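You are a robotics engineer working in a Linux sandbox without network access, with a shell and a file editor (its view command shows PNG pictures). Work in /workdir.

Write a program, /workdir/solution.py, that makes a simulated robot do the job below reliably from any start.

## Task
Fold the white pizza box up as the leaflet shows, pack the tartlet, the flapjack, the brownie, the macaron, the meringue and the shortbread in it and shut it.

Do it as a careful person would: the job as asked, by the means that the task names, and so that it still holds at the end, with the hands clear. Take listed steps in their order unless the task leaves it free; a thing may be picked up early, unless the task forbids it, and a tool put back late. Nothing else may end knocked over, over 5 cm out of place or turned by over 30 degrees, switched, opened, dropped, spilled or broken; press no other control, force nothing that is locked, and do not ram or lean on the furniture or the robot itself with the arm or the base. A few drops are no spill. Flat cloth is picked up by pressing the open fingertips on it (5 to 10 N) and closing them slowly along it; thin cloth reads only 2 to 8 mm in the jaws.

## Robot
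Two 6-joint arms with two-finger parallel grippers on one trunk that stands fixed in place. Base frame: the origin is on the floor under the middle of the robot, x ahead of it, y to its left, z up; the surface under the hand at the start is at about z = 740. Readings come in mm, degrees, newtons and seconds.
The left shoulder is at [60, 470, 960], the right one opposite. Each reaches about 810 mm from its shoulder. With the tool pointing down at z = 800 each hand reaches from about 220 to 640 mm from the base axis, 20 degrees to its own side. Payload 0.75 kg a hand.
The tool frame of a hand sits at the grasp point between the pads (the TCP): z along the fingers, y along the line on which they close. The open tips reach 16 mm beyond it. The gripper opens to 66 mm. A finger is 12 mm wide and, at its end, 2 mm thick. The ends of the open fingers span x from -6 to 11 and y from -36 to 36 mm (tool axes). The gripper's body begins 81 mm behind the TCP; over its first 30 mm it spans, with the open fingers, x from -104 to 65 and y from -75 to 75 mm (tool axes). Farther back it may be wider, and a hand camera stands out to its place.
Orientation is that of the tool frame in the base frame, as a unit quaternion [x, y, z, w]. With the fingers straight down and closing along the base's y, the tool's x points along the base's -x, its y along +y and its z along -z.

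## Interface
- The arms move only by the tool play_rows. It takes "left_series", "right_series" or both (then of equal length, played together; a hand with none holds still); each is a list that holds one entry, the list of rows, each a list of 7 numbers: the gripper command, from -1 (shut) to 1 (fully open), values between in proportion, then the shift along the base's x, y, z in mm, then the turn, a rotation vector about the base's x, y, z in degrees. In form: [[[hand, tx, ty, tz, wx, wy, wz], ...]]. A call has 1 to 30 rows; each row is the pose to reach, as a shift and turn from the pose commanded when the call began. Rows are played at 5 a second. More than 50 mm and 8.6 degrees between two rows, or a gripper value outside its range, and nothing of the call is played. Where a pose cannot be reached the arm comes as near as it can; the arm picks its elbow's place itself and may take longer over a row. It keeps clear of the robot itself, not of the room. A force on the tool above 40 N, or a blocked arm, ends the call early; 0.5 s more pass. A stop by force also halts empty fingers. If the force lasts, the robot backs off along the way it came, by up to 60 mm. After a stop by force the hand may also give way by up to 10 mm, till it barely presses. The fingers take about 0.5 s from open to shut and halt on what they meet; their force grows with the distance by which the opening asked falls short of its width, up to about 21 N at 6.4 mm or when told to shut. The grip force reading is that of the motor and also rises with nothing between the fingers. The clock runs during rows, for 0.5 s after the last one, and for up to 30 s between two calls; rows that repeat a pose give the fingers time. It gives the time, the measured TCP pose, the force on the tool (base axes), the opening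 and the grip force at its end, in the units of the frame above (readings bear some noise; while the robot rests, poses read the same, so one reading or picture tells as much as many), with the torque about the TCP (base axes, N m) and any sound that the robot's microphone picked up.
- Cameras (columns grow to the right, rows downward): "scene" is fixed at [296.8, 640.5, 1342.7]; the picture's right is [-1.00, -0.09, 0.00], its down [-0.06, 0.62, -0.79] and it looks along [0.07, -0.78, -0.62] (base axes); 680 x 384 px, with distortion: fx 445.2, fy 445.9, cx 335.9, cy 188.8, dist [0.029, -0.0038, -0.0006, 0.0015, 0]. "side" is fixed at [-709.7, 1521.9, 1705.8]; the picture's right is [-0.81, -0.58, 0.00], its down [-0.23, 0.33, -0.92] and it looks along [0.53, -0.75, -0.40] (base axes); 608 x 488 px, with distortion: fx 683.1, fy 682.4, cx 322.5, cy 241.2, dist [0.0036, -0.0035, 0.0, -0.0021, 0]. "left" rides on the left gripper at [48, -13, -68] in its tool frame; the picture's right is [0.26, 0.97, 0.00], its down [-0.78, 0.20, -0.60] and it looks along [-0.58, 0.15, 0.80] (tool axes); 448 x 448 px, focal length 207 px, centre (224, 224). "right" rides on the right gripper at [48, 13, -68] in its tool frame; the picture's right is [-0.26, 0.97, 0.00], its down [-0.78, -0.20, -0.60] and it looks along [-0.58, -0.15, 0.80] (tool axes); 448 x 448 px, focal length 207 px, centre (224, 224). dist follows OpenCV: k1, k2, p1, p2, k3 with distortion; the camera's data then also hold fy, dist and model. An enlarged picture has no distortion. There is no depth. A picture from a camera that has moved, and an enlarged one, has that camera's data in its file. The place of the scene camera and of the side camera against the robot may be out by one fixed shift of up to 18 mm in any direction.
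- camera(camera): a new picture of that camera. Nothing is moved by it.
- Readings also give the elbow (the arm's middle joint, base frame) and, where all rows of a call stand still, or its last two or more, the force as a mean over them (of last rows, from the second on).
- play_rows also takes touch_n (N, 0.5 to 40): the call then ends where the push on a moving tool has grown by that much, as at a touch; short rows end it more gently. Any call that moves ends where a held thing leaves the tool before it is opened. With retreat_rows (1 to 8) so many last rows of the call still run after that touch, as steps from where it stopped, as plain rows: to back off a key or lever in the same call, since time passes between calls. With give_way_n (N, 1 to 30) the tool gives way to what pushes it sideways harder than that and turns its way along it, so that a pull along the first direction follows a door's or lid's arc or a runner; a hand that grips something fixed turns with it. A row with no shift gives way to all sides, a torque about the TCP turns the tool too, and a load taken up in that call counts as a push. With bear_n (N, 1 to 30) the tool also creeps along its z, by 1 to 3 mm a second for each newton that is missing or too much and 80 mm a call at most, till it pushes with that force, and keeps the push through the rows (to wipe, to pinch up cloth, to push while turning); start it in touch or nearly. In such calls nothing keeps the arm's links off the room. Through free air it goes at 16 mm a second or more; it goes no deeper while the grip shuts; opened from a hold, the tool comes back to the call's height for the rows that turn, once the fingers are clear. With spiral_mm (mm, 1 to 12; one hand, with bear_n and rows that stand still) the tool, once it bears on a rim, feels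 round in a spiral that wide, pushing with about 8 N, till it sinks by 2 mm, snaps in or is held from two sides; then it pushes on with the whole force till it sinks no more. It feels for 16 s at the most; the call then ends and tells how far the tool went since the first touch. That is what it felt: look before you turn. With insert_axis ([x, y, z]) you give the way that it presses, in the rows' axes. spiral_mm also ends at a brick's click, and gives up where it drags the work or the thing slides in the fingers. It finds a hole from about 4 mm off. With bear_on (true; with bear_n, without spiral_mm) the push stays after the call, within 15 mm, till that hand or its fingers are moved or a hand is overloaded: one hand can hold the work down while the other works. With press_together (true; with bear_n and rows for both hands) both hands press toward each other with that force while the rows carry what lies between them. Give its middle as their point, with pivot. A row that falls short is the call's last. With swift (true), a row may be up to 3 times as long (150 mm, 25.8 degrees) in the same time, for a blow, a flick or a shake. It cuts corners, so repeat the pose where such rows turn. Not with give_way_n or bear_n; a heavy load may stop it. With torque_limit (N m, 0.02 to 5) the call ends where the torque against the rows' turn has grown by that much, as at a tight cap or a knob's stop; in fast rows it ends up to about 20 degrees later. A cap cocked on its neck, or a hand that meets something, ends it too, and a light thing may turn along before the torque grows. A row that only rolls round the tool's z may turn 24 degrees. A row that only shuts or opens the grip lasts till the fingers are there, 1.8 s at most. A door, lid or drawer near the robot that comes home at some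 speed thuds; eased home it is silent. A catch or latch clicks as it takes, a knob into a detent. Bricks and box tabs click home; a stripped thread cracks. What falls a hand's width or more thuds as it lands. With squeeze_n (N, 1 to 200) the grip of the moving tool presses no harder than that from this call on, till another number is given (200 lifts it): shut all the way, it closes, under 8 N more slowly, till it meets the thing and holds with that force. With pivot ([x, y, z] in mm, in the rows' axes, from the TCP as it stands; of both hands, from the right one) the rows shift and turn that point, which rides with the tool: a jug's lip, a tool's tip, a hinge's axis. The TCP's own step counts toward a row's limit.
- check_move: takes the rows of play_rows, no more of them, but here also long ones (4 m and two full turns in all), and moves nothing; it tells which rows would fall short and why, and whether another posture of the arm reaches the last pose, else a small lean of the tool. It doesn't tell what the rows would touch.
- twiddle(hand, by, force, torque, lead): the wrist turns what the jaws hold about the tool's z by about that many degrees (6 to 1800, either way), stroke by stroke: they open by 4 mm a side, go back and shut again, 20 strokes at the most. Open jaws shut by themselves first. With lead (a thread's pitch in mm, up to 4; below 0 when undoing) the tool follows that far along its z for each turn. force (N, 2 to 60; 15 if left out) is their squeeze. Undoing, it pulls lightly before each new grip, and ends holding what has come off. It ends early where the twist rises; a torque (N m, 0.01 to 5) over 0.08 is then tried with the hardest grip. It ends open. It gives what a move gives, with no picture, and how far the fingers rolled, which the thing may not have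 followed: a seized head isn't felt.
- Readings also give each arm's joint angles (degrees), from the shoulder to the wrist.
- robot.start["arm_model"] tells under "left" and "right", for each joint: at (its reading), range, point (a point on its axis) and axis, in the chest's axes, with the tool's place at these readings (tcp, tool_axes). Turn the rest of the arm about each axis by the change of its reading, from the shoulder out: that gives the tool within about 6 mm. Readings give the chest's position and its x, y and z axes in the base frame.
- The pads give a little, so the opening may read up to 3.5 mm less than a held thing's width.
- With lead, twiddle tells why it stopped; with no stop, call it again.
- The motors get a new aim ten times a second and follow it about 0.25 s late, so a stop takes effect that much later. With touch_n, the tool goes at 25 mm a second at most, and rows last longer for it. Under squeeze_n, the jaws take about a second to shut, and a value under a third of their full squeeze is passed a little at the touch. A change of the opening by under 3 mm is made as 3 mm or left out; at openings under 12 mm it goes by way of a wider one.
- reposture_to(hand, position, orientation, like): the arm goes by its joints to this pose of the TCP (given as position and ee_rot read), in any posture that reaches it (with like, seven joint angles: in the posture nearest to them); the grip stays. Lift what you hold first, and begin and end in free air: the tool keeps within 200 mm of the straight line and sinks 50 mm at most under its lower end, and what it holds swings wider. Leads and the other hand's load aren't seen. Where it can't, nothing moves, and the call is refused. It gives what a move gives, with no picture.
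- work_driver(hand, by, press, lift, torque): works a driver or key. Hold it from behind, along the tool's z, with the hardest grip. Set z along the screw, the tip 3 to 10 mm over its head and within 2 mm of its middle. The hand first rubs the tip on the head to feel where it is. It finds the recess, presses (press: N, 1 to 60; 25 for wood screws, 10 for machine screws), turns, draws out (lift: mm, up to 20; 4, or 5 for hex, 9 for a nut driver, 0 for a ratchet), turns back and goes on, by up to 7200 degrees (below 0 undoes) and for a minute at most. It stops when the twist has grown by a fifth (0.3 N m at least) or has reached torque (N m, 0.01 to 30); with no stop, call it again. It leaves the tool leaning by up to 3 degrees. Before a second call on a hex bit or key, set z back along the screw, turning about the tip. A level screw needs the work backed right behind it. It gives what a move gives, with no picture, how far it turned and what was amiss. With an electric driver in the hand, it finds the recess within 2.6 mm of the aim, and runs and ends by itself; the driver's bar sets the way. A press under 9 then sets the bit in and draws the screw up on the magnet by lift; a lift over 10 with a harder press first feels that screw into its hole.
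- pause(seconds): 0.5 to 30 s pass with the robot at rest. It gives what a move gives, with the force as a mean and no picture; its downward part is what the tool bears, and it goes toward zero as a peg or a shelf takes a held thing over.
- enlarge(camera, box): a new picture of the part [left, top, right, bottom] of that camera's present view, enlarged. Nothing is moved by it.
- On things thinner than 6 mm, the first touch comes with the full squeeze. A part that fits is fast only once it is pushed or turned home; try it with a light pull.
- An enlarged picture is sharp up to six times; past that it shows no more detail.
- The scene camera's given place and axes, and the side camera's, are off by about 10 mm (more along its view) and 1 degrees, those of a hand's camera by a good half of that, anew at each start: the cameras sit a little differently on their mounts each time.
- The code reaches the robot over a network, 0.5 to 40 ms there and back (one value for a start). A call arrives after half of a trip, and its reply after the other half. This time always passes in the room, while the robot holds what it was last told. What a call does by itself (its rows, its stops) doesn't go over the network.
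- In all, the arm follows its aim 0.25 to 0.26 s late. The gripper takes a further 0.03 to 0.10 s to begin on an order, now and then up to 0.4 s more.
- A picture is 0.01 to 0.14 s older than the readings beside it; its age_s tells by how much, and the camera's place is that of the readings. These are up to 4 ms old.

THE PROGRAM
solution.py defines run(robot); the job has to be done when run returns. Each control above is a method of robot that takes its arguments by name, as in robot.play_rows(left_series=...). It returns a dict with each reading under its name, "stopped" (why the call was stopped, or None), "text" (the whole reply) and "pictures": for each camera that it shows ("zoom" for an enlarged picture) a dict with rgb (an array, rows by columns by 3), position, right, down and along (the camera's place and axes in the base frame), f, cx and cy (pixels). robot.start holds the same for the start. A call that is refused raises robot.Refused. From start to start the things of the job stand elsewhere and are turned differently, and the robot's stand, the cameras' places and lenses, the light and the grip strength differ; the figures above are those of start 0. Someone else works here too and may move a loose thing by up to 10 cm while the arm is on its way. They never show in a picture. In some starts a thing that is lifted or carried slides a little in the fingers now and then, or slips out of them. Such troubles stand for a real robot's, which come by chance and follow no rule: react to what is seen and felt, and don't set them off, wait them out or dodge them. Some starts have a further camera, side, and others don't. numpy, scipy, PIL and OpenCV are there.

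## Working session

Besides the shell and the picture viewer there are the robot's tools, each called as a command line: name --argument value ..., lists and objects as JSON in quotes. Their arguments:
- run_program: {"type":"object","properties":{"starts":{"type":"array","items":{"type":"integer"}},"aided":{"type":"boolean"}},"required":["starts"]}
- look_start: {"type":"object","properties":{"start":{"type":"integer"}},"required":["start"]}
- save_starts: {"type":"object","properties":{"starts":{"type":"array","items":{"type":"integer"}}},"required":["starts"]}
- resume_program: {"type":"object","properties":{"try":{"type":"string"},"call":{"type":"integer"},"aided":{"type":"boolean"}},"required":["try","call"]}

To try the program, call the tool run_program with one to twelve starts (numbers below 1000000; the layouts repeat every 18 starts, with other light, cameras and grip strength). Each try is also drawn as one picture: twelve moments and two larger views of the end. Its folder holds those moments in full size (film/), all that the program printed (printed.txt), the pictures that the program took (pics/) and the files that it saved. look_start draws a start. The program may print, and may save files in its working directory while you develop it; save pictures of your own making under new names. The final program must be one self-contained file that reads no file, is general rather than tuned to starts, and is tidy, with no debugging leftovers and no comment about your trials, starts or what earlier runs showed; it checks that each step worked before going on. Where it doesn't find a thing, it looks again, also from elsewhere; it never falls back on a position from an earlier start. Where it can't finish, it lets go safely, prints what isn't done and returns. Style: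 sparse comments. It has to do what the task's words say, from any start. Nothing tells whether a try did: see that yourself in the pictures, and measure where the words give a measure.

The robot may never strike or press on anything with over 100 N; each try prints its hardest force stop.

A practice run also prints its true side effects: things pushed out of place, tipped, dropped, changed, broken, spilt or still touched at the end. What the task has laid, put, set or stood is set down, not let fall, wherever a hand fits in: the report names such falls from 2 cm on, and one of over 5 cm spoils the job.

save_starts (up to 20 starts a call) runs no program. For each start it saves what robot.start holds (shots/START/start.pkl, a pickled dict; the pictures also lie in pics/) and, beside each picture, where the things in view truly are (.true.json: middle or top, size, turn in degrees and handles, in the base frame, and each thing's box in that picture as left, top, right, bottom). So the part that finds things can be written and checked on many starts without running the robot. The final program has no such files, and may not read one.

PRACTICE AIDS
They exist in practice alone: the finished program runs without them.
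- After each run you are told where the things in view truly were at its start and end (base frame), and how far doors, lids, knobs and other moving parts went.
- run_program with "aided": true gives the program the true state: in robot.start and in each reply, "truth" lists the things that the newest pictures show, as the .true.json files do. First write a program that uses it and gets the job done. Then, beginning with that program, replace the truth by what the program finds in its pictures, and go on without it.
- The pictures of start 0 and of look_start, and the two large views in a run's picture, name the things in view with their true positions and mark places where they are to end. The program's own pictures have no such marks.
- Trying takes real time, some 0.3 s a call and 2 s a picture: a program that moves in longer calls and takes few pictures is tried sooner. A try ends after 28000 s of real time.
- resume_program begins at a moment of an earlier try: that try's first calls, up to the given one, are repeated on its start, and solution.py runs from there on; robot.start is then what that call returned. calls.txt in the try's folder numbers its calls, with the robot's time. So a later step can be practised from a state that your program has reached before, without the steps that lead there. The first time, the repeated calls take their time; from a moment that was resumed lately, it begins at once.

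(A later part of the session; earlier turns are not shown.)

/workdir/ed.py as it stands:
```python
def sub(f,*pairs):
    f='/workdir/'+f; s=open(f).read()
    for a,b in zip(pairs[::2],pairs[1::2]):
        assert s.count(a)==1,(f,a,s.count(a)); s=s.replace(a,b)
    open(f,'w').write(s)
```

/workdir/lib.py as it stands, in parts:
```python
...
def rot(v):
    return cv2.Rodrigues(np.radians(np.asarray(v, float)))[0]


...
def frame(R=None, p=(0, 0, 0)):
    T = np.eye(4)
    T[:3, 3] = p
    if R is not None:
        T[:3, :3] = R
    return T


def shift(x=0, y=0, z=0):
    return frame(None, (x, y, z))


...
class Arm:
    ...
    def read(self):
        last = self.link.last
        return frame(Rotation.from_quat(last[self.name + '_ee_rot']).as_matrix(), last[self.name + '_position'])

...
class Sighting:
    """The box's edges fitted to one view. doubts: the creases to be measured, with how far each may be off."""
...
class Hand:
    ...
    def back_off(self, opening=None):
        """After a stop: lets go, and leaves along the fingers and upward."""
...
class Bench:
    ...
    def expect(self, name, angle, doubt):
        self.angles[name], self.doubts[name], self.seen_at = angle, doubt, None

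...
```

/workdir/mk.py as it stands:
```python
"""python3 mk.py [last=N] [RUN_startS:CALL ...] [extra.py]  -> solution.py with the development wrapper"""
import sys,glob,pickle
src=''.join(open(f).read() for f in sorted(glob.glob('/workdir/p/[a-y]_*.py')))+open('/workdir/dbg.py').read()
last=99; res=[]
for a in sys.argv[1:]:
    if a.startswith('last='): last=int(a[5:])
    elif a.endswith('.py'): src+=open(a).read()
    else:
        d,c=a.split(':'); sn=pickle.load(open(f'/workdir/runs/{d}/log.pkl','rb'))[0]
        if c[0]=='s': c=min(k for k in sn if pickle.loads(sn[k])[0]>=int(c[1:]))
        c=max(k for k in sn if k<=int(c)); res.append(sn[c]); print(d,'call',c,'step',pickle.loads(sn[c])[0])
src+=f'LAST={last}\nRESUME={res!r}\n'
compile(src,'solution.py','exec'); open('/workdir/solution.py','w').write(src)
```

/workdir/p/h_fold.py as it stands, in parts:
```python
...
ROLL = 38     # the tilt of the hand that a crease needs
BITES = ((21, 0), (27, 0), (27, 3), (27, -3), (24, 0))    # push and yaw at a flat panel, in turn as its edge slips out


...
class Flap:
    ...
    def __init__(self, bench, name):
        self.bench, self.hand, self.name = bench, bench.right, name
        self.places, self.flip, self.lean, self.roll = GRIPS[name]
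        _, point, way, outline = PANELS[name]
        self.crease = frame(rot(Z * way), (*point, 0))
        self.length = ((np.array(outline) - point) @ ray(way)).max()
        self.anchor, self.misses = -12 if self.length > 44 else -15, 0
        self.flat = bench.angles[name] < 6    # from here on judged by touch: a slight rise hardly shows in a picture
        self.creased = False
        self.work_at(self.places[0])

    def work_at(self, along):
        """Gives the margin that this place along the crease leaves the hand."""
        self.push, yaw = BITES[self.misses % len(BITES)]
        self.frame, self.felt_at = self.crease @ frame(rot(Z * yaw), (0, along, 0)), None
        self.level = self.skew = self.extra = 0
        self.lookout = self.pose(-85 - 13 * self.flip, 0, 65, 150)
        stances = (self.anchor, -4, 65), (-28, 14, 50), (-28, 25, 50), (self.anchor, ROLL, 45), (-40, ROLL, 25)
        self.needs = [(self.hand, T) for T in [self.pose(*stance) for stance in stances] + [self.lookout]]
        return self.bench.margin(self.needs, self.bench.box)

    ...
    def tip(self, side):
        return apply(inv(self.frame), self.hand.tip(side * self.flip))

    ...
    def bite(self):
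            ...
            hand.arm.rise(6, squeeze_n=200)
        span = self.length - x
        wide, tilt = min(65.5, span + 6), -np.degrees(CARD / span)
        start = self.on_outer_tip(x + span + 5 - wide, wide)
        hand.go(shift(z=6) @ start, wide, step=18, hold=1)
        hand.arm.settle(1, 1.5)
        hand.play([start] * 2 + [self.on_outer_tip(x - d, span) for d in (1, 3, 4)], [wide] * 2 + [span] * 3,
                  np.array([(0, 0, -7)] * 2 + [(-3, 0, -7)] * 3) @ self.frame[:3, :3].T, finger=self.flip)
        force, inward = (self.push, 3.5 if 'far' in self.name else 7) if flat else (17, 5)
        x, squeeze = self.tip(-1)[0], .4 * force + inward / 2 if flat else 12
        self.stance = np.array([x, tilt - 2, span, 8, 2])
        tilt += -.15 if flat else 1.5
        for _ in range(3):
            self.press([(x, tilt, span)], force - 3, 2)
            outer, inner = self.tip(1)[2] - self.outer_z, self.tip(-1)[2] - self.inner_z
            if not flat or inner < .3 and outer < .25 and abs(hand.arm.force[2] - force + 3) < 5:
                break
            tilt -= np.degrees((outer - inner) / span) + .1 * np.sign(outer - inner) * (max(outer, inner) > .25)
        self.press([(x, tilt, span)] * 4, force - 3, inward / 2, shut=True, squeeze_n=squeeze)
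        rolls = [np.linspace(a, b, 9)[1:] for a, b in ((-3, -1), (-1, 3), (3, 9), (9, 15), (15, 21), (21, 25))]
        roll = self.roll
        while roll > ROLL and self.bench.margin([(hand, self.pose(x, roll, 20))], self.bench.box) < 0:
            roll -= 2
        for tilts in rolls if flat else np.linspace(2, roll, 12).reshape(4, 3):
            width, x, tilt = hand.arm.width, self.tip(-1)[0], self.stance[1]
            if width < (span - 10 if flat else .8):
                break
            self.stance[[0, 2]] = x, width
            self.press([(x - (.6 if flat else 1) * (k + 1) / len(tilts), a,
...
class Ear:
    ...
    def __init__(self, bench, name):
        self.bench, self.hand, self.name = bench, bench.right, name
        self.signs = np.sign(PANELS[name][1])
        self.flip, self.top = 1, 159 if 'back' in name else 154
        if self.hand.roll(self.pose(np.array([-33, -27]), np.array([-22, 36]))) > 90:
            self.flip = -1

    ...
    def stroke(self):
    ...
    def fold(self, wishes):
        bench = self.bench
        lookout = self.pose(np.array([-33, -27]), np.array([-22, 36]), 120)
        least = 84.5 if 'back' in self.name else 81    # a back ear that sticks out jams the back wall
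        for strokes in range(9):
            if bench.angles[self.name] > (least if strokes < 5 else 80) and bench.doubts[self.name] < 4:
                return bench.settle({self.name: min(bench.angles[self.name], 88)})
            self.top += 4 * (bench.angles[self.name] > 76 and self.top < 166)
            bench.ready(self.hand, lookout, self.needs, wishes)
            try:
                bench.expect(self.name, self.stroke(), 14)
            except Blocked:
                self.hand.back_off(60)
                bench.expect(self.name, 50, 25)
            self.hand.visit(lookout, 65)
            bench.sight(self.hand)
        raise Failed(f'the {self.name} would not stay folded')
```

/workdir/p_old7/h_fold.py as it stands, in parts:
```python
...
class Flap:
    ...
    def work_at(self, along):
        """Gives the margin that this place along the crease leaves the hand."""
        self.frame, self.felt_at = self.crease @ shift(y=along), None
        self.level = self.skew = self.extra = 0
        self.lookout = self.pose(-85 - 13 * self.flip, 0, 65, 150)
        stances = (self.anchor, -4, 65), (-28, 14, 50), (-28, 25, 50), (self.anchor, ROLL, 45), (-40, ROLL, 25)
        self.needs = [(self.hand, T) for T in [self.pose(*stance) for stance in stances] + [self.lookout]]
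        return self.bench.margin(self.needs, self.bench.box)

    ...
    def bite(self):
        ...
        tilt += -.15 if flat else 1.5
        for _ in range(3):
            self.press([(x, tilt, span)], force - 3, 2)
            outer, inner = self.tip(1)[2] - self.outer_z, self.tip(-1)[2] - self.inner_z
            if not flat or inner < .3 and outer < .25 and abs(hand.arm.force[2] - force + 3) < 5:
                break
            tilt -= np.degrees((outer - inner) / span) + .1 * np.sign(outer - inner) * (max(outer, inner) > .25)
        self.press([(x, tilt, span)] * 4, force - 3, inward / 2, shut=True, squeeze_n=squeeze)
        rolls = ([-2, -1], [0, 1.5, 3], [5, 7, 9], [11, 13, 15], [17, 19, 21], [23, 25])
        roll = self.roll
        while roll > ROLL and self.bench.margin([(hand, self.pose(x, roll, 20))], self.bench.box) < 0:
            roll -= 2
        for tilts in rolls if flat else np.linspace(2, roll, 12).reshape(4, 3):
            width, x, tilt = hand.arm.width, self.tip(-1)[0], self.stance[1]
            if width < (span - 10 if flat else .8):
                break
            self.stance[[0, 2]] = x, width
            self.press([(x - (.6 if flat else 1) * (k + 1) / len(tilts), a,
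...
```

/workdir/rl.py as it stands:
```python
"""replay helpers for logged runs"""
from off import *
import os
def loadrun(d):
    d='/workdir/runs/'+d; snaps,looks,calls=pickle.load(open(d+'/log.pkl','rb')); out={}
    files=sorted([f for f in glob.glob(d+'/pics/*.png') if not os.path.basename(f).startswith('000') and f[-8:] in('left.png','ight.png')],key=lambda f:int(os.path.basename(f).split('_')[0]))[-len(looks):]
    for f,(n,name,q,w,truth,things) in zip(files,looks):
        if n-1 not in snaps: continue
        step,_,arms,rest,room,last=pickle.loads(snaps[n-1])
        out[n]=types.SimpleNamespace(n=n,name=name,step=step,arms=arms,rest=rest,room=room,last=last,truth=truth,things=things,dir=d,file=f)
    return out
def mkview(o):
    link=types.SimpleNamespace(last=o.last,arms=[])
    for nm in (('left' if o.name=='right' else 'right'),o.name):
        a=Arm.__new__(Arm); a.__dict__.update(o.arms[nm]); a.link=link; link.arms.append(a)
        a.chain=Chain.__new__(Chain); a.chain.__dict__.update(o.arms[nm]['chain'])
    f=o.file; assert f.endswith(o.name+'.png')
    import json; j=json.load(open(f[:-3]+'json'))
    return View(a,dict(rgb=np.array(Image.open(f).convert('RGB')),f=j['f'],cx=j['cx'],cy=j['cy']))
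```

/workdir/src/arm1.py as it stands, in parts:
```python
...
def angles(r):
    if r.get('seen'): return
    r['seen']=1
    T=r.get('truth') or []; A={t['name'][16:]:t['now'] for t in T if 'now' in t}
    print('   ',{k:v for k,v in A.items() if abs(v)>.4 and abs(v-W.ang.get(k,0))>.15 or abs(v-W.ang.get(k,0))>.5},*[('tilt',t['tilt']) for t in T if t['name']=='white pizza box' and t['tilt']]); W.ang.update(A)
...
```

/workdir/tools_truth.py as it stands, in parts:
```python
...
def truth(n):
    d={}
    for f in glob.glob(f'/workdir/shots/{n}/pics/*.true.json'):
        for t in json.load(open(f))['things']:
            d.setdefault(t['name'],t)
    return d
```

View /workdir/v/m.png

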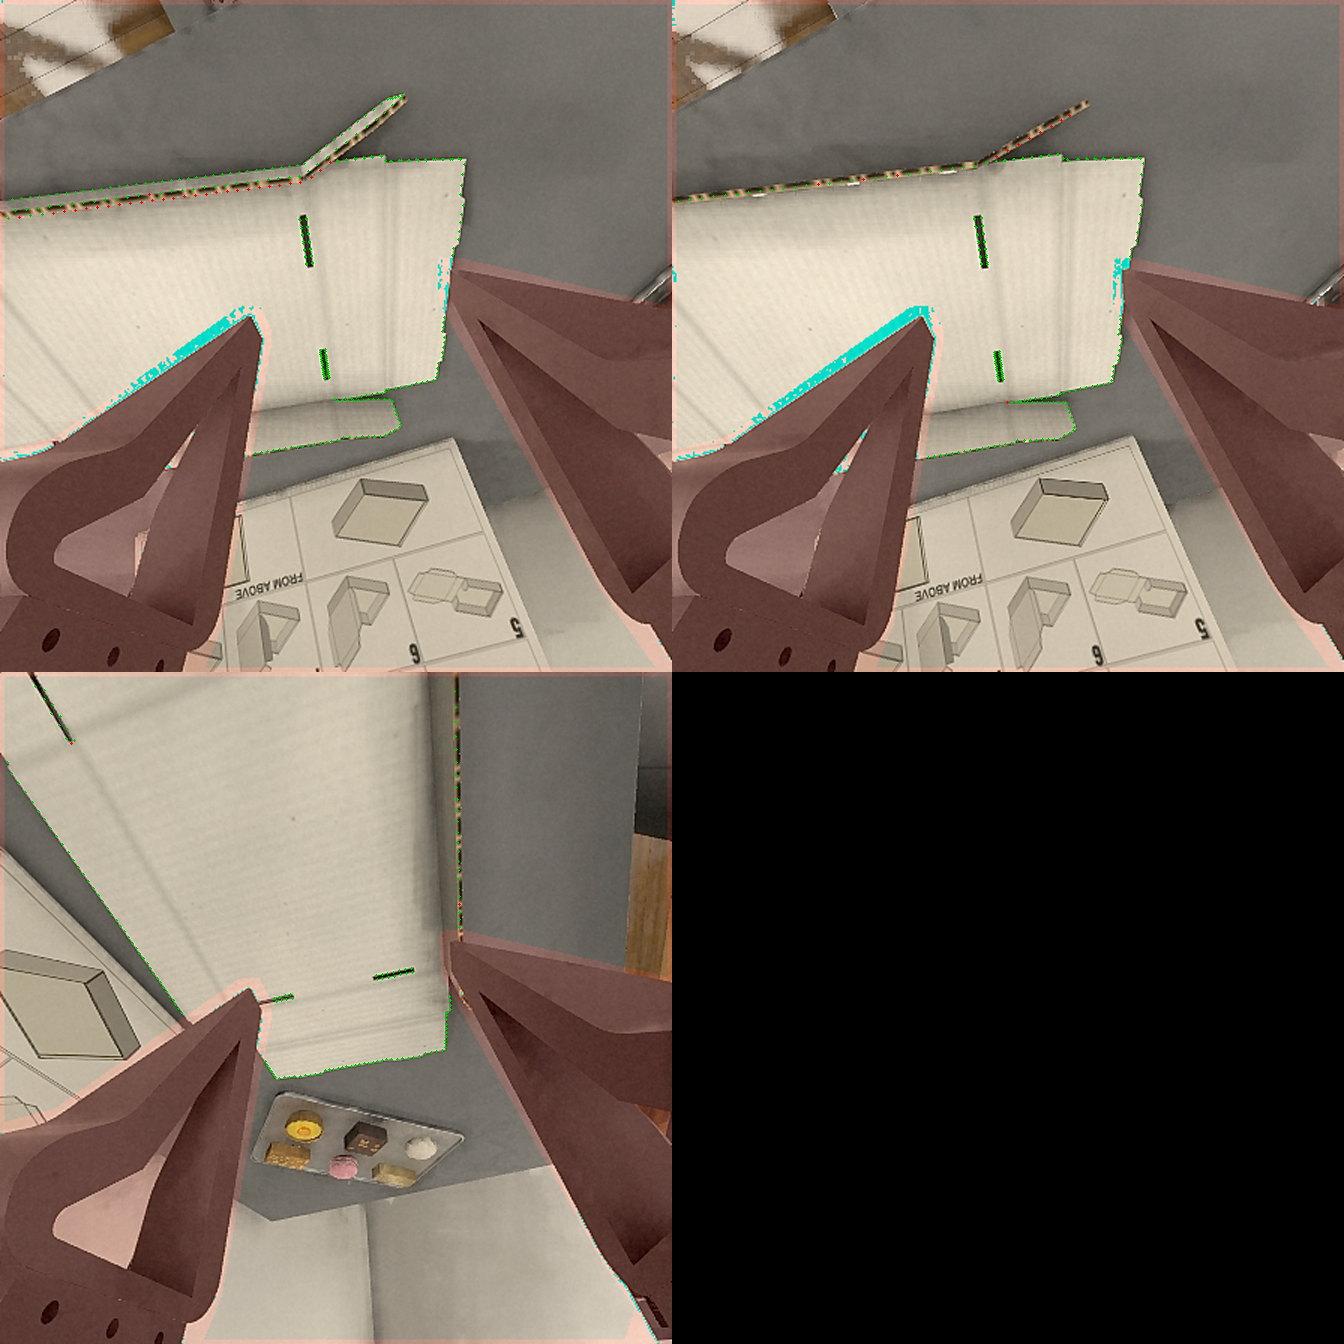

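```bash
cd /workdir; cp -r p p_old8; cat > e1.py <<'EOF'
from ed import sub
sub('p/h_fold.py',
"""BITES = ((21, 0), (27, 0), (27, 3), (27, -3), (24, 0))    # push and yaw at a flat panel, in turn as its edge slips out
""",
"""# N of squeeze, of push inward and of push down at a flat panel, taken in turn as its edge slips out
NEAR_BITES = ((12, 7, 21), (12, 7, 21), (10, 7, 21), (14, 7, 26), (12, 7, 24))
FAR_BITES = ((9.5, 3, 21), (12, 7, 21), (10.5, 4, 21), (12.5, 3.5, 26), (12, 7, 24))
""",
"""        self.push, yaw = BITES[self.misses % len(BITES)]
        self.frame, self.felt_at = self.crease @ frame(rot(Z * yaw), (0, along, 0)), None
""",
"""        self.frame, self.felt_at = self.crease @ shift(y=along), None
""",
"""        self.creased = False
""",
"""        self.creased, self.bites = False, FAR_BITES if 'far' in name else NEAR_BITES
""",
"""        force, inward = (self.push, 3.5 if 'far' in self.name else 7) if flat else (17, 5)
        x, squeeze = self.tip(-1)[0], .4 * force + inward / 2 if flat else 12
""",
"""        squeeze, inward, force = self.bites[self.misses % len(self.bites)] if flat else (12, 5, 17)
        x = self.tip(-1)[0]
""",
"""        rolls = [np.linspace(a, b, 9)[1:] for a, b in ((-3, -1), (-1, 3), (3, 9), (9, 15), (15, 21), (21, 25))]
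""",
"""        rolls = ([-2, -1], [0, 1.5, 3], [5, 7, 9], [11, 13, 15], [17, 19, 21], [23, 25])
""",
"""        for strokes in range(9):
""",
"""        if bench.angles[self.name] < 20:    # overbending its wall may have bent it outward
            bench.expect(self.name, min(bench.angles[self.name], -14), 14)
        for strokes in range(9):
""",
"""            try:
                bench.expect(self.name, self.stroke(), 14)
            except Blocked:
                self.hand.back_off(60)
                bench.expect(self.name, 50, 25)
""",
"""            rest = bench.angles[self.name]
            try:
                bench.expect(self.name, self.stroke(), 14)
            except Blocked:
                self.hand.back_off(60)
                bench.expect(self.name, rest + 5, 18)
                self.stops += 1
""",
"""        self.flip, self.top = 1, 159 if 'back' in name else 154
""",
"""        self.flip, self.top, self.stops = 1, 159 if 'back' in name else 154, 0
""",
"""            anchor, first, last, leaves = (np.array([-36, 5]), np.interp(rest, (-40, -8), (8, 25)), 84, 38) if rest < 20 else \\
                (np.array([-33, -27]), np.interp(rest, (20, 40), (60, 72)), 130, 70)
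""",
"""            least = rest - 15 * self.stops
            anchor, first, last, leaves = (np.array([-36, 5]), np.interp(least, (-40, -8), (8, 25)), 84, 38) if rest < 20 else \\
                (np.array([-33, -27]), np.interp(least, (20, 40), (60, 72)), 130, 70)
""")
EOF
python3 e1.py; diff p_old7/h_fold.py p/h_fold.py; python3 mk.py
cat > et.py <<'EOF'
from rl import *
import sys
EARS=['near front ear','far front ear','far back ear','near back ear']
for d in sys.argv[1:]:
    try: R=loadrun(d)
    except Exception as e: print(d,e); continue
    L=open('runs/'+d+'/log.txt').read().split('\n')
    a=int([l for l in L if '== fold the ears' in l][0].split()[0][1:]); b=int([l for l in L if '== fold and latch' in l][0].split()[0][1:])
    out=[]
    for e in EARS:
        ns=[n for n in sorted(R) if a<n<b and R[n].truth[e]<15]
        if not ns: continue
        # last view with the ear still unfolded
        n=ns[-1] if not (d.endswith('179') and e==EARS[0]) else ns[0]
        o=R[n]; v=mkview(o); ang=dict(o.rest['angles']); old=ang[e]; ang[e]=min(old,-14)
        s=Sighting(v,o.rest['pose'],ang,{**o.rest['doubts'],e:14},(6,2))
        out.append('%s %.0f>%.0f(%.0f)'%(''.join(w[0] for w in e.split()),old,s.angles[e],o.truth[e]))
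    print(d,' | '.join(out),flush=True)
EOF
(timeout 100 python3 et.py 106_start179 106_start147 106_start148 106_start163 106_start164 106_start170 &  timeout 100 python3 et.py 104_start146 104_start151 104_start153 104_start158 104_start160 106_start175; wait)
```

```text
12,13c12,14
< # N of squeeze on a flat panel's edge and of inward push, taken in turn as the edge slips out
< NEAR_BITES, FAR_BITES = ((12, 7), (12, 7), (10, 7)), ((9.5, 3), (12, 7), (10.5, 4))
---
> # N of squeeze, of push inward and of push down at a flat panel, taken in turn as its edge slips out
> NEAR_BITES = ((12, 7, 21), (12, 7, 21), (10, 7, 21), (14, 7, 26), (12, 7, 24))
> FAR_BITES = ((9.5, 3, 21), (12, 7, 21), (10.5, 4, 21), (12.5, 3.5, 26), (12, 7, 24))
32d32
<         self.bites = FAR_BITES if 'far' in name else NEAR_BITES
33a34
>         self.creased, self.bites = False, FAR_BITES if 'far' in name else NEAR_BITES
99,100c100,101
<         squeeze, inward = self.bites[self.misses % len(self.bites)] if flat else (12, 5)
<         x, force = self.tip(-1)[0], 21 if flat else 17
---
>         squeeze, inward, force = self.bites[self.misses % len(self.bites)] if flat else (12, 5, 17)
>         x = self.tip(-1)[0]
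126a128
>         self.creased = not flat and .8 < width < 6
173c175
<                 if angle < 60:
---
>                 if angle < (56 if self.creased else 68):
186a189,190
>             if reached and angle < target - 14 < bench.angles[name]:
>                 bench.check_moved(self.hand, name, angle, target - 14)
204c208
<         self.flip, self.top = 1, 159 if 'back' in name else 154
---
>         self.flip, self.top, self.stops = 1, 159 if 'back' in name else 154, 0
219,220c223,225
<             anchor, first, last, leaves = (np.array([-36, 5]), np.interp(rest, (-40, -8), (8, 25)), 84, 38) if rest < 20 else \
<                 (np.array([-33, -27]), np.interp(rest, (20, 40), (60, 72)), 130, 70)
---
>             least = rest - 15 * self.stops
>             anchor, first, last, leaves = (np.array([-36, 5]), np.interp(least, (-40, -8), (8, 25)), 84, 38) if rest < 20 else \
>                 (np.array([-33, -27]), np.interp(least, (20, 40), (60, 72)), 130, 70)
253a259,260
>         if bench.angles[self.name] < 20:    # overbending its wall may have bent it outward
>             bench.expect(self.name, min(bench.angles[self.name], -14), 14)
258a266
>             rest = bench.angles[self.name]
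263c271,272
<                 bench.expect(self.name, 50, 25)
---
>                 bench.expect(self.name, rest + 5, 18)
>                 self.stops += 1
106_start179 nfe -1>-28(-28) | ffe -11>-12(-12) | fbe -13>-13(-13) | nbe -5>1(-28)
106_start147 nfe -23>-21(-19) | ffe -6>-6(-6) | fbe -5>-6(-7) | nbe -5>-24(-19)
106_start148 nfe -6>-7(-6) | ffe -9>-9(-10) | fbe -0>-9(-10) | nbe -5>-6(-6)
106_start163 nfe -10>-11(-12) | ffe -1>-2(-3) | fbe -5>-3(-3) | nbe -5>-10(-12)
106_start164 nfe -6>-3(-8) | ffe -10>-11(-12) | fbe -12>-11(-12) | nbe -5>-7(-8)
106_start170 nfe -11>-11(-12) | ffe -4>-6(-6) | fbe -8>-4(-6) | nbe -5>-12(-12)
Traceback (most recent call last):
  File "/workdir/et.py", line 15, in <module>
    o=R[n]; v=mkview(o); ang=dict(o.rest['angles']); old=ang[e]; ang[e]=min(old,-14)
              ~~~~~~^^^
  File "/workdir/rl.py", line 15, in mkview
    a=Arm.__new__(Arm); a.__dict__.update(o.arms[nm]); a.link=link; link.arms.append(a)
      ^^^
NameError: name 'Arm' is not defined
```

```bash
cd /workdir; python3 - <<'EOF'
from ed import sub
sub('p/h_fold.py',"least = rest - 15 * self.stops","aside = rest - 15 * self.stops    # after a stop the fingertip lands farther from the ear",
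"np.interp(least, (-40, -8), (8, 25))","np.interp(aside, (-40, -8), (8, 25))","np.interp(least, (20, 40), (60, 72))","np.interp(aside, (20, 40), (60, 72))")
EOF
python3 mk.py; (timeout 280 python3 -u dry.py 2 > d2.txt 2>&1 & sleep 3; timeout 280 python3 -u dry.py 9 > d9.txt 2>&1; wait); tail -4 d2.txt d9.txt | cut -c1-200; cat p/[a-y]_*.py > final.py; wc final.py; python3 -m pyflakes final.py 2>&1 | head; grep -n '#' final.py | grep -v '# ----' | cut -c1-170; grep -n 'open(\|print(\|truth\|pickle\|import ' final.py | cut -c1-140
```

```text
  2290  13457 111104 final.py
python3.13: No module named pyflakes
111:# Box frame: origin under the middle of the base, +x to the "near" side, +y to the lid.
247:STIFFNESS = np.array([1.5, 4.8, 4.0, 1.0, 1.9, .3])    # N m per degree
248:SAG = np.array([0, -.14, -.16, -.7, -.4, 0])           # degrees per N m of own weight
249:FRICTION = np.array([.26, .17, .2, .22, .18, .33])     # degrees
250:LOAD_FRICTION = np.array([0, .078, .11, 0, 0, 0])      # degrees per N m
251:TIPS = shift(3, 0, 16)    # a hand's pose is that of the point between its fingertips
455:            if short:    # such a row ends the call and leaves the commanded pose a little off
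514:BEAM, BEAM_HEIGHTS = 172, (800, 835)    # the front of the beam that carries the arms
780:# point of the blank, distance, lean, roll
834:# length (0 if round), width, height, hue and strength of the colour
905:KEEP_OUT = 184, 842    # the robot keeps its hands in front of or above this corner of its beam
923:        self.edge, self.end = blank[:, 0].min(), blank[:, 1].min() - 110    # the table's near edge and right end
924:        self.foot, self.slant = pose[0] + 150, 0    # the leaflet: x at y = 0, and dx / dy
1022:ENOUGH, PLENTY = 6, 26    # mm of margin to go on working, and to aim for in placing the box
1114:        self.pastries, self.packed = {}, {}    # x, y and yaw: in the base frame, and in the box's
1357:# places along the crease, which way round the hand is, its lean and its greatest tilt
1360:# the angle to be reached and the least that will do, the first overbend and the greatest
1362:SET = .585    # the part of a bend that the card keeps
1363:ROLL = 38     # the tilt of the hand that a crease needs
1364:# N of squeeze, of push inward and of push down at a flat panel, taken in turn as its edge slips out
1385:        self.flat = bench.angles[name] < 6    # from here on judged by touch: a slight rise hardly shows in a picture
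1575:            aside = rest - 15 * self.stops    # after a stop the fingertip lands farther from the ear
1610:        least = 84.5 if 'back' in self.name else 81    # a back ear that sticks out jams the back wall
1611:        if bench.angles[self.name] < 20:    # overbending its wall may have bent it outward
1719:            if self.tip[1] < stance[1] - 4:    # it has snapped past an ear
1906:        else:    # the wings jam on the ears unless the lid is left free while the back wall rises
2152:            if np.linalg.norm(bench.pose - before[0]) < 18:    # so little of the box shows here that only a big move counts
2230:    for name, side in (('near wall', 1), ('far wall', -1)):    # the ears have pushed these outward: a pinch rights them
2:import re
4:import cv2
5:import numpy as np
6:from scipy.spatial.transform import Rotation
2286:            print(f'Stopped: {why}. Not done: ' + '; '.join(title for title, _ in STEPS[k:]))
2290:    print('The box is folded, packed and shut.')
tail: option used in invalid context -- 4
```

```bash
cd /workdir; tail -n 5 d2.txt | cut -c1-200; tail -n 5 d9.txt | cut -c1-200; cp final.py solution.py; cp final.py final_a.py; python3 -c "
import ast,re
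src=open('solution.py').read(); t=ast.parse(src)
names=[n.name for n in ast.walk(t) if isinstance(n,(ast.FunctionDef,ast.ClassDef))]+[x.id for n in t.body if isinstance(n,ast.Assign) for y in n.targets for x in ast.walk(y) if isinstance(x,ast.Name)]
print('unused',[n for n in set(names) if len(re.findall(r'\b'+n+r'\b',src))<2])
import solution; print(solution.run)"; head -12 solution.py
```

```text
    near wing move [ 370. -150.  186.] -> [ 375. -140.  195.] [ 380. -130.  204.] [103.   0.  30.]
    raise_lid move [ 380. -130.  204.] -> [ 380. -135.  201.] [ 380. -140.  198.] [103.   0.  30.]
    pack TIGHT [-59, -66, 1, -26] box 17
    shut move [ 380. -140.  198.] -> [ 400. -185.  198.] [ 420. -230.  198.] [103.   0.  30.]
    sim 977 s, cpu 21 s {('fold_front', 'l'): [-3, 0, 93], ('pack', 'r'): [-11, 0, 91]}
    fold_front TIGHT [67, 50, -3, -2] box 14
    near wing move [ 350. -160.  180.] -> [ 360. -160.  186.] [ 370. -160.  192.] [-103.    0.   30.]
    pack TIGHT [-75, -76, -50, -6] box 30
    shut move [ 370. -160.  192.] -> [ 370. -165.  186.] [ 370. -170.  180.] [-103.    0.   30.]
    sim 962 s, cpu 19 s {('fold_front', 'l'): [-17, 2, 90], ('pack', 'r'): [-21, 4, 127]}
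unused ['__call__', 'run']
<function run at 0x7fdcf9b649a0>
"""Fold a pizza box, pack six pastries in it and shut it. Lengths in mm, angles in degrees, forces in N."""
import re

import cv2
import numpy as np
from scipy.spatial.transform import Rotation

X, Y, Z = np.eye(3)
TABLE = 740.0


class Failed(Exception):
```

run_program --starts '[1001,1002,1003,1004,1005,1006,1007,1008,1009,1010,1011,1012]' --aided false

```text
start 1001: the program ran to its end; ended at 1151 s after 857 calls; force stops 0; side effects: none; picture: runs/107_start1001/film.png
truly, at the start (base frame, mm): white pizza box middle [422.0, -127.0, 741.0], turned -170.0 degrees; tartlet middle [345.0, 218.0, 753.0], turned -16.0 degrees; white pizza box inside top [422.0, -129.0, 743.0], turned -170.0 degrees; flapjack middle [421.0, 189.0, 753.0], turned 68.0 degrees; brownie middle [375.0, 299.0, 754.0], turned -25.0 degrees; macaron middle [451.0, 270.0, 754.0], turned -13.0 degrees; meringue middle [405.0, 379.0, 754.0], turned 73.0 degrees; shortbread middle [482.0, 350.0, 752.0], turned 66.0 degrees; white pizza box right front ear middle [276.0, -18.0, 741.0], turned to -0.0 degrees (shut 90.0, open 0.0); white pizza box front wall middle [400.0, 2.0, 741.0], turned to -0.0 degrees (shut 90.0, open 0.0); white pizza box wall top middle [396.0, 29.0, 741.0], turned to 0.0 degrees (shut 90.0, open 0.0); white pizza box inner wall middle [391.0, 55.0, 741.0], turned to 0.0 degrees (shut 90.0, open 0.0); white pizza box right side middle [298.0, -148.0, 741.0], turned to 0.0 degrees (shut 90.0, open 0.0); white pizza box left front ear middle [524.0, 24.0, 741.0], turned to -0.0 degrees (shut 90.0, open 0.0); small baking tray middle [413.0, 284.0, 744.0], turned -20.0 degrees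; white pizza box right back ear middle [320.0, -277.0, 741.0], turned to 0.0 degrees (shut 90.0, open 0.0)
truly, at the end (base frame, mm): white pizza box middle [354.0, -146.0, 741.0], turned 157.0 degrees; tartlet middle [345.0, 218.0, 753.0], turned -16.0 degrees; white pizza box inside top [353.0, -147.0, 743.0], turned 157.0 degrees; flapjack middle [421.0, 189.0, 753.0], turned 68.0 degrees; brownie middle [375.0, 299.0, 754.0], turned -25.0 degrees; macaron middle [451.0, 270.0, 754.0], turned -13.0 degrees; meringue middle [405.0, 379.0, 754.0], turned 73.0 degrees; shortbread middle [482.0, 350.0, 752.0], turned 66.0 degrees; small baking tray middle [413.0, 284.0, 744.0], turned -20.0 degrees; white pizza box left lid wing middle [357.0, -430.0, 742.0], turned to 0.2 degrees (shut 90.0, open 0.0); white pizza box lid flap middle [204.0, -492.0, 742.0], turned to 0.0 degrees (shut 90.0, open 0.0); white pizza box lid middle [252.0, -381.0, 741.0], turned to -0.0 degrees (shut 90.0, open 0.0); white pizza box left back ear middle [385.0, -274.0, 770.0], turned to 84.4 degrees (shut 90.0, open 0.0); white pizza box back wall middle [302.0, -266.0, 741.0], turned to 0.0 degrees (shut 90.0, open 0.0); white pizza box right lid wing middle [144.0, -338.0, 742.0], turned to 0.2 degrees (shut 90.0, open 0.0); white pizza box right back ear middle [242.0, -209.0, 768.0], turned to 92.0 degrees (shut 90.0, open 0.0)
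truly, parts that move: white pizza box right front ear turns from 90 (shut) to 0 (open) degrees: -0 at the start, -17.7 to 147.6 on the way, 86.5 at the end; white pizza box front wall turns from 90 (shut) to 0 (open) degrees: -0 at the start, -0 to 92.2 on the way, 40.8 at the end; white pizza box wall top turns from 90 (shut) to 0 (open) degrees: 0 at the start, -9.3 to 55.6 on the way, 3.7 at the end; white pizza box inner wall turns from 90 (shut) to 0 (open) degrees: 0 at the start, 0 to 66.7 on the way, 32.3 at the end; white pizza box right side turns from 90 (shut) to 0 (open) degrees: 0 at the start, 0 to 144.2 on the way, 83.4 at the end; white pizza box left front ear turns from 90 (shut) to 0 (open) degrees: -0 at the start, -15.6 to 140.9 on the way, 81.6 at the end; white pizza box right back ear turns from 90 (shut) to 0 (open) degrees: 0 at the start, -2.6 to 158 on the way, 92 at the end; white pizza box back wall turns from 90 (shut) to 0 (open) degrees: -0 at the start, -0.7 to 0.9 on the way, 0 at the end
Stopped: the front wall would not latch. Not done: fold and latch the front wall; crease the wings and the flap; raise the back wall and the lid; pack the pastries; shut the lid

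start 1002: the program ran to its end; ended at 1744 s after 1241 calls; force stops 1, the hardest at 40 N; side effects: none; picture: runs/107_start1002/film.png
truly, at the start (base frame, mm): white pizza box middle [354.0, -193.0, 741.0], turned 177.0 degrees; tartlet middle [574.0, 237.0, 753.0], turned 171.0 degrees; white pizza box inside top [354.0, -195.0, 743.0], turned 177.0 degrees; flapjack middle [494.0, 256.0, 753.0], turned -105.0 degrees; brownie middle [555.0, 154.0, 754.0], turned 162.0 degrees; macaron middle [475.0, 172.0, 754.0], turned 174.0 degrees; meringue middle [536.0, 70.0, 754.0], turned -100.0 degrees; shortbread middle [456.0, 88.0, 752.0], turned -107.0 degrees; white pizza box front wall middle [361.0, -62.0, 741.0], turned to -0.0 degrees (shut 90.0, open 0.0); white pizza box wall top middle [362.0, -35.0, 741.0], turned to 0.0 degrees (shut 90.0, open 0.0); white pizza box inner wall middle [364.0, -8.0, 741.0], turned to 0.0 degrees (shut 90.0, open 0.0); white pizza box right front ear middle [236.0, -54.0, 741.0], turned to -0.0 degrees (shut 90.0, open 0.0); white pizza box left front ear middle [486.0, -67.0, 741.0], turned to -0.0 degrees (shut 90.0, open 0.0); white pizza box right side middle [229.0, -186.0, 741.0], turned to 0.0 degrees (shut 90.0, open 0.0); white pizza box left side middle [480.0, -200.0, 741.0], turned to 0.0 degrees (shut 90.0, open 0.0); small baking tray middle [515.0, 163.0, 744.0], turned 167.0 degrees
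truly, at the end (base frame, mm): white pizza box middle [350.0, -87.0, 741.0], turned 168.0 degrees; tartlet middle [392.0, -126.0, 752.0], turned 115.0 degrees; white pizza box inside top [350.0, -88.0, 743.0], turned 168.0 degrees; flapjack middle [317.0, -132.0, 752.0], turned -101.0 degrees; brownie middle [319.0, -27.0, 753.0], turned 78.0 degrees; macaron middle [404.0, -46.0, 753.0], turned 102.0 degrees; meringue middle [303.0, -70.0, 753.0], turned -171.0 degrees; shortbread middle [356.0, -71.0, 751.0], turned -102.0 degrees; small baking tray middle [515.0, 163.0, 744.0], turned 167.0 degrees; white pizza box right front ear middle [301.0, 29.0, 766.0], turned to 89.6 degrees (shut 90.0, open 0.0); white pizza box wall top middle [372.0, 14.0, 790.0], turned to 82.1 degrees (shut 90.0, open 0.0); white pizza box back wall middle [328.0, -192.0, 766.0], turned to 87.6 degrees (shut 90.0, open 0.0); white pizza box left back ear middle [402.0, -203.0, 766.0], turned to 90.7 degrees (shut 90.0, open 0.0); white pizza box front wall middle [372.0, 18.0, 766.0], turned to 89.5 degrees (shut 90.0, open 0.0); white pizza box inner wall middle [371.0, 11.0, 767.0], turned to 97.0 degrees (shut 90.0, open 0.0); white pizza box right back ear middle [256.0, -172.0, 766.0], turned to 90.7 degrees (shut 90.0, open 0.0)
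truly, parts that move: white pizza box front wall turns from 90 (shut) to 0 (open) degrees: -0 at the start, -0 to 91.2 on the way, 89.5 at the end; white pizza box wall top turns from 90 (shut) to 0 (open) degrees: 0 at the start, 0 to 97.3 on the way, 82.1 at the end; white pizza box inner wall turns from 90 (shut) to 0 (open) degrees: 0 at the start, 0 to 110.6 on the way, 97 at the end; white pizza box right front ear turns from 90 (shut) to 0 (open) degrees: -0 at the start, -20.2 to 145.8 on the way, 89.6 at the end; white pizza box left front ear turns from 90 (shut) to 0 (open) degrees: -0 at the start, -21.3 to 141.6 on the way, 89.6 at the end; white pizza box right side turns from 90 (shut) to 0 (open) degrees: 0 at the start, 0 to 145.2 on the way, 89.3 at the end; white pizza box left side turns from 90 (shut) to 0 (open) degrees: 0 at the start, -0.2 to 145.6 on the way, 88.9 at the end; white pizza box back wall turns from 90 (shut) to 0 (open) degrees: -0 at the start, -0.6 to 90.8 on the way, 87.6 at the end
The box is folded, packed and shut.

start 1003: the program ran to its end; ended at 1531 s after 1038 calls; force stops 0; side effects: none; picture: runs/107_start1003/film.png
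truly, at the start (base frame, mm): white pizza box middle [361.0, -262.0, 741.0], turned 168.0 degrees; tartlet middle [532.0, 112.0, 753.0], turned 102.0 degrees; white pizza box inside top [360.0, -264.0, 743.0], turned 168.0 degrees; flapjack middle [520.0, 193.0, 753.0], turned -174.0 degrees; brownie middle [447.0, 100.0, 754.0], turned 93.0 degrees; macaron middle [435.0, 181.0, 754.0], turned 105.0 degrees; meringue middle [362.0, 87.0, 754.0], turned -169.0 degrees; shortbread middle [350.0, 168.0, 752.0], turned -176.0 degrees; white pizza box front wall middle [388.0, -134.0, 741.0], turned to -0.0 degrees (shut 90.0, open 0.0); white pizza box right front ear middle [266.0, -106.0, 741.0], turned to -0.0 degrees (shut 90.0, open 0.0); white pizza box wall top middle [394.0, -107.0, 741.0], turned to 0.0 degrees (shut 90.0, open 0.0); white pizza box inner wall middle [399.0, -81.0, 741.0], turned to 0.0 degrees (shut 90.0, open 0.0); white pizza box right side middle [238.0, -236.0, 741.0], turned to 0.0 degrees (shut 90.0, open 0.0); small baking tray middle [441.0, 140.0, 744.0], turned 98.0 degrees; white pizza box left front ear middle [511.0, -159.0, 741.0], turned to -0.0 degrees (shut 90.0, open 0.0); white pizza box left side middle [484.0, -288.0, 741.0], turned to 0.0 degrees (shut 90.0, open 0.0)
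truly, at the end (base frame, mm): white pizza box middle [334.0, -85.0, 741.0], turned 179.0 degrees; tartlet middle [379.0, -114.0, 752.0], turned 72.0 degrees; white pizza box inside top [334.0, -87.0, 743.0], turned 179.0 degrees; flapjack middle [310.0, -138.0, 752.0], turned 89.0 degrees; brownie middle [289.0, -24.0, 753.0], turned 89.0 degrees; macaron middle [376.0, -33.0, 753.0], turned 45.0 degrees; meringue middle [285.0, -83.0, 753.0], turned 130.0 degrees; shortbread middle [341.0, -76.0, 751.0], turned 89.0 degrees; small baking tray middle [441.0, 141.0, 744.0], turned 98.0 degrees; white pizza box wall top middle [336.0, 19.0, 790.0], turned to 80.2 degrees (shut 90.0, open 0.0); white pizza box front wall middle [336.0, 22.0, 766.0], turned to 89.5 degrees (shut 90.0, open 0.0); white pizza box inner wall middle [336.0, 15.0, 767.0], turned to 98.8 degrees (shut 90.0, open 0.0); white pizza box back wall middle [332.0, -192.0, 766.0], turned to 88.3 degrees (shut 90.0, open 0.0); white pizza box lid flap middle [335.0, 10.0, 763.0], turned to 86.4 degrees (shut 90.0, open 0.0); white pizza box left front ear middle [408.0, 17.0, 766.0], turned to 89.6 degrees (shut 90.0, open 0.0); white pizza box left back ear middle [406.0, -190.0, 766.0], turned to 89.5 degrees (shut 90.0, open 0.0)
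truly, parts that move: white pizza box front wall turns from 90 (shut) to 0 (open) degrees: -0 at the start, -0 to 91.9 on the way, 89.5 at the end; white pizza box right front ear turns from 90 (shut) to 0 (open) degrees: -0 at the start, -26.6 to 140.3 on the way, 89.6 at the end; white pizza box wall top turns from 90 (shut) to 0 (open) degrees: 0 at the start, 0 to 97.3 on the way, 80.2 at the end; white pizza box inner wall turns from 90 (shut) to 0 (open) degrees: 0 at the start, -1.6 to 110.5 on the way, 98.8 at the end; white pizza box right side turns from 90 (shut) to 0 (open) degrees: 0 at the start, 0 to 147.3 on the way, 89.5 at the end; white pizza box left front ear turns from 90 (shut) to 0 (open) degrees: -0 at the start, -22.5 to 140.8 on the way, 89.6 at the end; white pizza box left side turns from 90 (shut) to 0 (open) degrees: 0 at the start, 0 to 146.1 on the way, 89.5 at the end; white pizza box back wall turns from 90 (shut) to 0 (open) degrees: -0 at the start, -0.5 to 90.5 on the way, 88.3 at the end
The box is folded, packed and shut.

start 1004: the program ran to its end; ended at 1825 s after 1304 calls; force stops 2, the hardest at 49 N; side effects: none; picture: runs/107_start1004/film.png
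truly, at the start (base frame, mm): white pizza box middle [384.0, -169.0, 741.0], turned -176.0 degrees; tartlet middle [348.0, 98.0, 753.0], turned 14.0 degrees; white pizza box inside top [384.0, -171.0, 743.0], turned -176.0 degrees; flapjack middle [429.0, 112.0, 753.0], turned 98.0 degrees; brownie middle [333.0, 183.0, 754.0], turned 5.0 degrees; macaron middle [414.0, 197.0, 754.0], turned 17.0 degrees; meringue middle [319.0, 267.0, 754.0], turned 103.0 degrees; shortbread middle [399.0, 281.0, 752.0], turned 96.0 degrees; white pizza box right front ear middle [250.0, -45.0, 741.0], turned to -0.0 degrees (shut 90.0, open 0.0); white pizza box front wall middle [376.0, -39.0, 741.0], turned to -0.0 degrees (shut 90.0, open 0.0); white pizza box wall top middle [374.0, -11.0, 741.0], turned to 0.0 degrees (shut 90.0, open 0.0); white pizza box inner wall middle [372.0, 15.0, 741.0], turned to 0.0 degrees (shut 90.0, open 0.0); white pizza box right side middle [259.0, -177.0, 741.0], turned to 0.0 degrees (shut 90.0, open 0.0); small baking tray middle [374.0, 190.0, 744.0], turned 10.0 degrees; white pizza box left front ear middle [501.0, -29.0, 741.0], turned to -0.0 degrees (shut 90.0, open 0.0); white pizza box right back ear middle [267.0, -307.0, 741.0], turned to 0.0 degrees (shut 90.0, open 0.0)
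truly, at the end (base frame, mm): white pizza box middle [359.0, -104.0, 741.0], turned 180.0 degrees; tartlet middle [405.0, -130.0, 752.0], turned 29.0 degrees; white pizza box inside top [359.0, -106.0, 743.0], turned 180.0 degrees; flapjack middle [335.0, -154.0, 752.0], turned 90.0 degrees; brownie middle [315.0, -52.0, 753.0], turned 0.0 degrees; macaron middle [405.0, -48.0, 753.0], turned -27.0 degrees; meringue middle [310.0, -100.0, 753.0], turned 58.0 degrees; shortbread middle [358.0, -87.0, 751.0], turned 91.0 degrees; small baking tray middle [374.0, 190.0, 744.0], turned 10.0 degrees; white pizza box back wall middle [359.0, -212.0, 766.0], turned to 87.6 degrees (shut 90.0, open 0.0); white pizza box right back ear middle [284.0, -207.0, 766.0], turned to 90.3 degrees (shut 90.0, open 0.0); white pizza box wall top middle [360.0, 0.0, 790.0], turned to 80.7 degrees (shut 90.0, open 0.0); white pizza box left back ear middle [433.0, -208.0, 766.0], turned to 89.9 degrees (shut 90.0, open 0.0); white pizza box right front ear middle [287.0, 0.0, 766.0], turned to 89.6 degrees (shut 90.0, open 0.0); white pizza box front wall middle [360.0, 3.0, 766.0], turned to 89.5 degrees (shut 90.0, open 0.0); white pizza box inner wall middle [360.0, -4.0, 767.0], turned to 98.3 degrees (shut 90.0, open 0.0)
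truly, parts that move: white pizza box right front ear turns from 90 (shut) to 0 (open) degrees: -0 at the start, -21.8 to 148.1 on the way, 89.6 at the end; white pizza box front wall turns from 90 (shut) to 0 (open) degrees: -0 at the start, -0 to 91.5 on the way, 89.5 at the end; white pizza box wall top turns from 90 (shut) to 0 (open) degrees: 0 at the start, -0.1 to 97.4 on the way, 80.7 at the end; white pizza box inner wall turns from 90 (shut) to 0 (open) degrees: 0 at the start, 0 to 110.8 on the way, 98.3 at the end; white pizza box right side turns from 90 (shut) to 0 (open) degrees: 0 at the start, 0 to 144.1 on the way, 88.9 at the end; white pizza box left front ear turns from 90 (shut) to 0 (open) degrees: -0 at the start, -18.3 to 140.4 on the way, 89.6 at the end; white pizza box right back ear turns from 90 (shut) to 0 (open) degrees: 0 at the start, -21.8 to 165.6 on the way, 90.3 at the end; white pizza box left side turns from 90 (shut) to 0 (open) degrees: 0 at the start, 0 to 144.3 on the way, 89 at the end
The box is folded, packed and shut.

start 1005: the program ran to its end; ended at 1611 s after 1069 calls; force stops 0; side effects: none; picture: runs/107_start1005/film.png
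truly, at the start (base frame, mm): white pizza box middle [341.0, -198.0, 741.0], turned 168.0 degrees; tartlet middle [547.0, 245.0, 753.0], turned -173.0 degrees; white pizza box inside top [341.0, -199.0, 743.0], turned 168.0 degrees; flapjack middle [465.0, 241.0, 753.0], turned -89.0 degrees; brownie middle [551.0, 159.0, 754.0], turned 178.0 degrees; macaron middle [469.0, 155.0, 754.0], turned -170.0 degrees; meringue middle [555.0, 73.0, 754.0], turned -84.0 degrees; shortbread middle [473.0, 70.0, 752.0], turned -91.0 degrees; white pizza box front wall middle [368.0, -70.0, 741.0], turned to -0.0 degrees (shut 90.0, open 0.0); white pizza box wall top middle [374.0, -43.0, 741.0], turned to 0.0 degrees (shut 90.0, open 0.0); white pizza box inner wall middle [380.0, -17.0, 741.0], turned to 0.0 degrees (shut 90.0, open 0.0); white pizza box right front ear middle [246.0, -42.0, 741.0], turned to -0.0 degrees (shut 90.0, open 0.0); white pizza box right side middle [218.0, -171.0, 741.0], turned to 0.0 degrees (shut 90.0, open 0.0); white pizza box left front ear middle [491.0, -94.0, 741.0], turned to -0.0 degrees (shut 90.0, open 0.0); white pizza box left side middle [464.0, -224.0, 741.0], turned to 0.0 degrees (shut 90.0, open 0.0); white pizza box back wall middle [314.0, -325.0, 741.0], turned to -0.0 degrees (shut 90.0, open 0.0)
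truly, at the end (base frame, mm): white pizza box middle [365.0, -116.0, 741.0], turned -180.0 degrees; tartlet middle [411.0, -142.0, 752.0], turned 154.0 degrees; white pizza box inside top [365.0, -117.0, 743.0], turned -180.0 degrees; flapjack middle [341.0, -167.0, 752.0], turned -90.0 degrees; brownie middle [320.0, -63.0, 753.0], turned 90.0 degrees; macaron middle [409.0, -64.0, 753.0], turned 145.0 degrees; meringue middle [315.0, -108.0, 753.0], turned -144.0 degrees; shortbread middle [368.0, -99.0, 751.0], turned -89.0 degrees; white pizza box back wall middle [366.0, -222.0, 766.0], turned to 89.7 degrees (shut 90.0, open 0.0); white pizza box right back ear middle [291.0, -219.0, 766.0], turned to 89.6 degrees (shut 90.0, open 0.0); small baking tray middle [510.0, 157.0, 744.0], turned -177.0 degrees; white pizza box left back ear middle [440.0, -219.0, 766.0], turned to 89.6 degrees (shut 90.0, open 0.0); white pizza box wall top middle [365.0, -12.0, 790.0], turned to 81.0 degrees (shut 90.0, open 0.0); white pizza box right front ear middle [293.0, -12.0, 766.0], turned to 89.6 degrees (shut 90.0, open 0.0); white pizza box front wall middle [365.0, -9.0, 766.0], turned to 89.5 degrees (shut 90.0, open 0.0)
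truly, parts that move: white pizza box front wall turns from 90 (shut) to 0 (open) degrees: -0 at the start, -0 to 90.9 on the way, 89.5 at the end; white pizza box wall top turns from 90 (shut) to 0 (open) degrees: 0 at the start, 0 to 97.7 on the way, 81 at the end; white pizza box inner wall turns from 90 (shut) to 0 (open) degrees: 0 at the start, -1.5 to 111 on the way, 98 at the end; white pizza box right front ear turns from 90 (shut) to 0 (open) degrees: -0 at the start, -37.5 to 141.2 on the way, 89.6 at the end; white pizza box right side turns from 90 (shut) to 0 (open) degrees: 0 at the start, 0 to 151 on the way, 89.6 at the end; white pizza box left front ear turns from 90 (shut) to 0 (open) degrees: -0 at the start, -28.2 to 139.8 on the way, 89.6 at the end; white pizza box left side turns from 90 (shut) to 0 (open) degrees: 0 at the start, 0 to 148.4 on the way, 89.4 at the end; white pizza box back wall turns from 90 (shut) to 0 (open) degrees: -0 at the start, -0.6 to 90.5 on the way, 89.7 at the end
The box is folded, packed and shut.

start 1006: the program ran to its end; ended at 1691 s after 1145 calls; force stops 0; side effects: none; picture: runs/107_start1006/film.png
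truly, at the start (base frame, mm): white pizza box middle [380.0, -226.0, 741.0], turned -178.0 degrees; tartlet middle [435.0, 226.0, 753.0], turned 172.0 degrees; white pizza box inside top [380.0, -228.0, 743.0], turned -178.0 degrees; flapjack middle [355.0, 242.0, 753.0], turned -104.0 degrees; brownie middle [417.0, 141.0, 754.0], turned 163.0 degrees; macaron middle [337.0, 158.0, 754.0], turned 175.0 degrees; meringue middle [400.0, 57.0, 754.0], turned -99.0 degrees; shortbread middle [319.0, 74.0, 752.0], turned -106.0 degrees; small baking tray middle [377.0, 150.0, 744.0], turned 168.0 degrees; white pizza box right front ear middle [249.0, -98.0, 741.0], turned to -0.0 degrees (shut 90.0, open 0.0); white pizza box wall top middle [374.0, -68.0, 741.0], turned to 0.0 degrees (shut 90.0, open 0.0); white pizza box front wall middle [375.0, -95.0, 741.0], turned to -0.0 degrees (shut 90.0, open 0.0); white pizza box inner wall middle [373.0, -41.0, 741.0], turned to 0.0 degrees (shut 90.0, open 0.0); white pizza box right side middle [254.0, -231.0, 741.0], turned to 0.0 degrees (shut 90.0, open 0.0); white pizza box left front ear middle [500.0, -89.0, 741.0], turned to -0.0 degrees (shut 90.0, open 0.0); white pizza box left side middle [505.0, -221.0, 741.0], turned to 0.0 degrees (shut 90.0, open 0.0)
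truly, at the end (base frame, mm): white pizza box middle [327.0, -133.0, 741.0], turned 172.0 degrees; tartlet middle [370.0, -169.0, 752.0], turned 120.0 degrees; white pizza box inside top [327.0, -135.0, 743.0], turned 172.0 degrees; flapjack middle [295.0, -179.0, 752.0], turned -99.0 degrees; brownie middle [298.0, -70.0, 753.0], turned 82.0 degrees; macaron middle [376.0, -83.0, 753.0], turned 122.0 degrees; meringue middle [278.0, -120.0, 753.0], turned -166.0 degrees; shortbread middle [334.0, -116.0, 751.0], turned -98.0 degrees; small baking tray middle [377.0, 150.0, 744.0], turned 168.0 degrees; white pizza box back wall middle [312.0, -240.0, 766.0], turned to 87.8 degrees (shut 90.0, open 0.0); white pizza box left back ear middle [386.0, -245.0, 766.0], turned to 92.5 degrees (shut 90.0, open 0.0); box leaflet middle [648.0, -342.0, 873.0], turned -91.0 degrees; white pizza box lid middle [326.0, -140.0, 786.0], turned to 94.0 degrees (shut 90.0, open 0.0); white pizza box wall top middle [342.0, -31.0, 790.0], turned to 80.7 degrees (shut 90.0, open 0.0)
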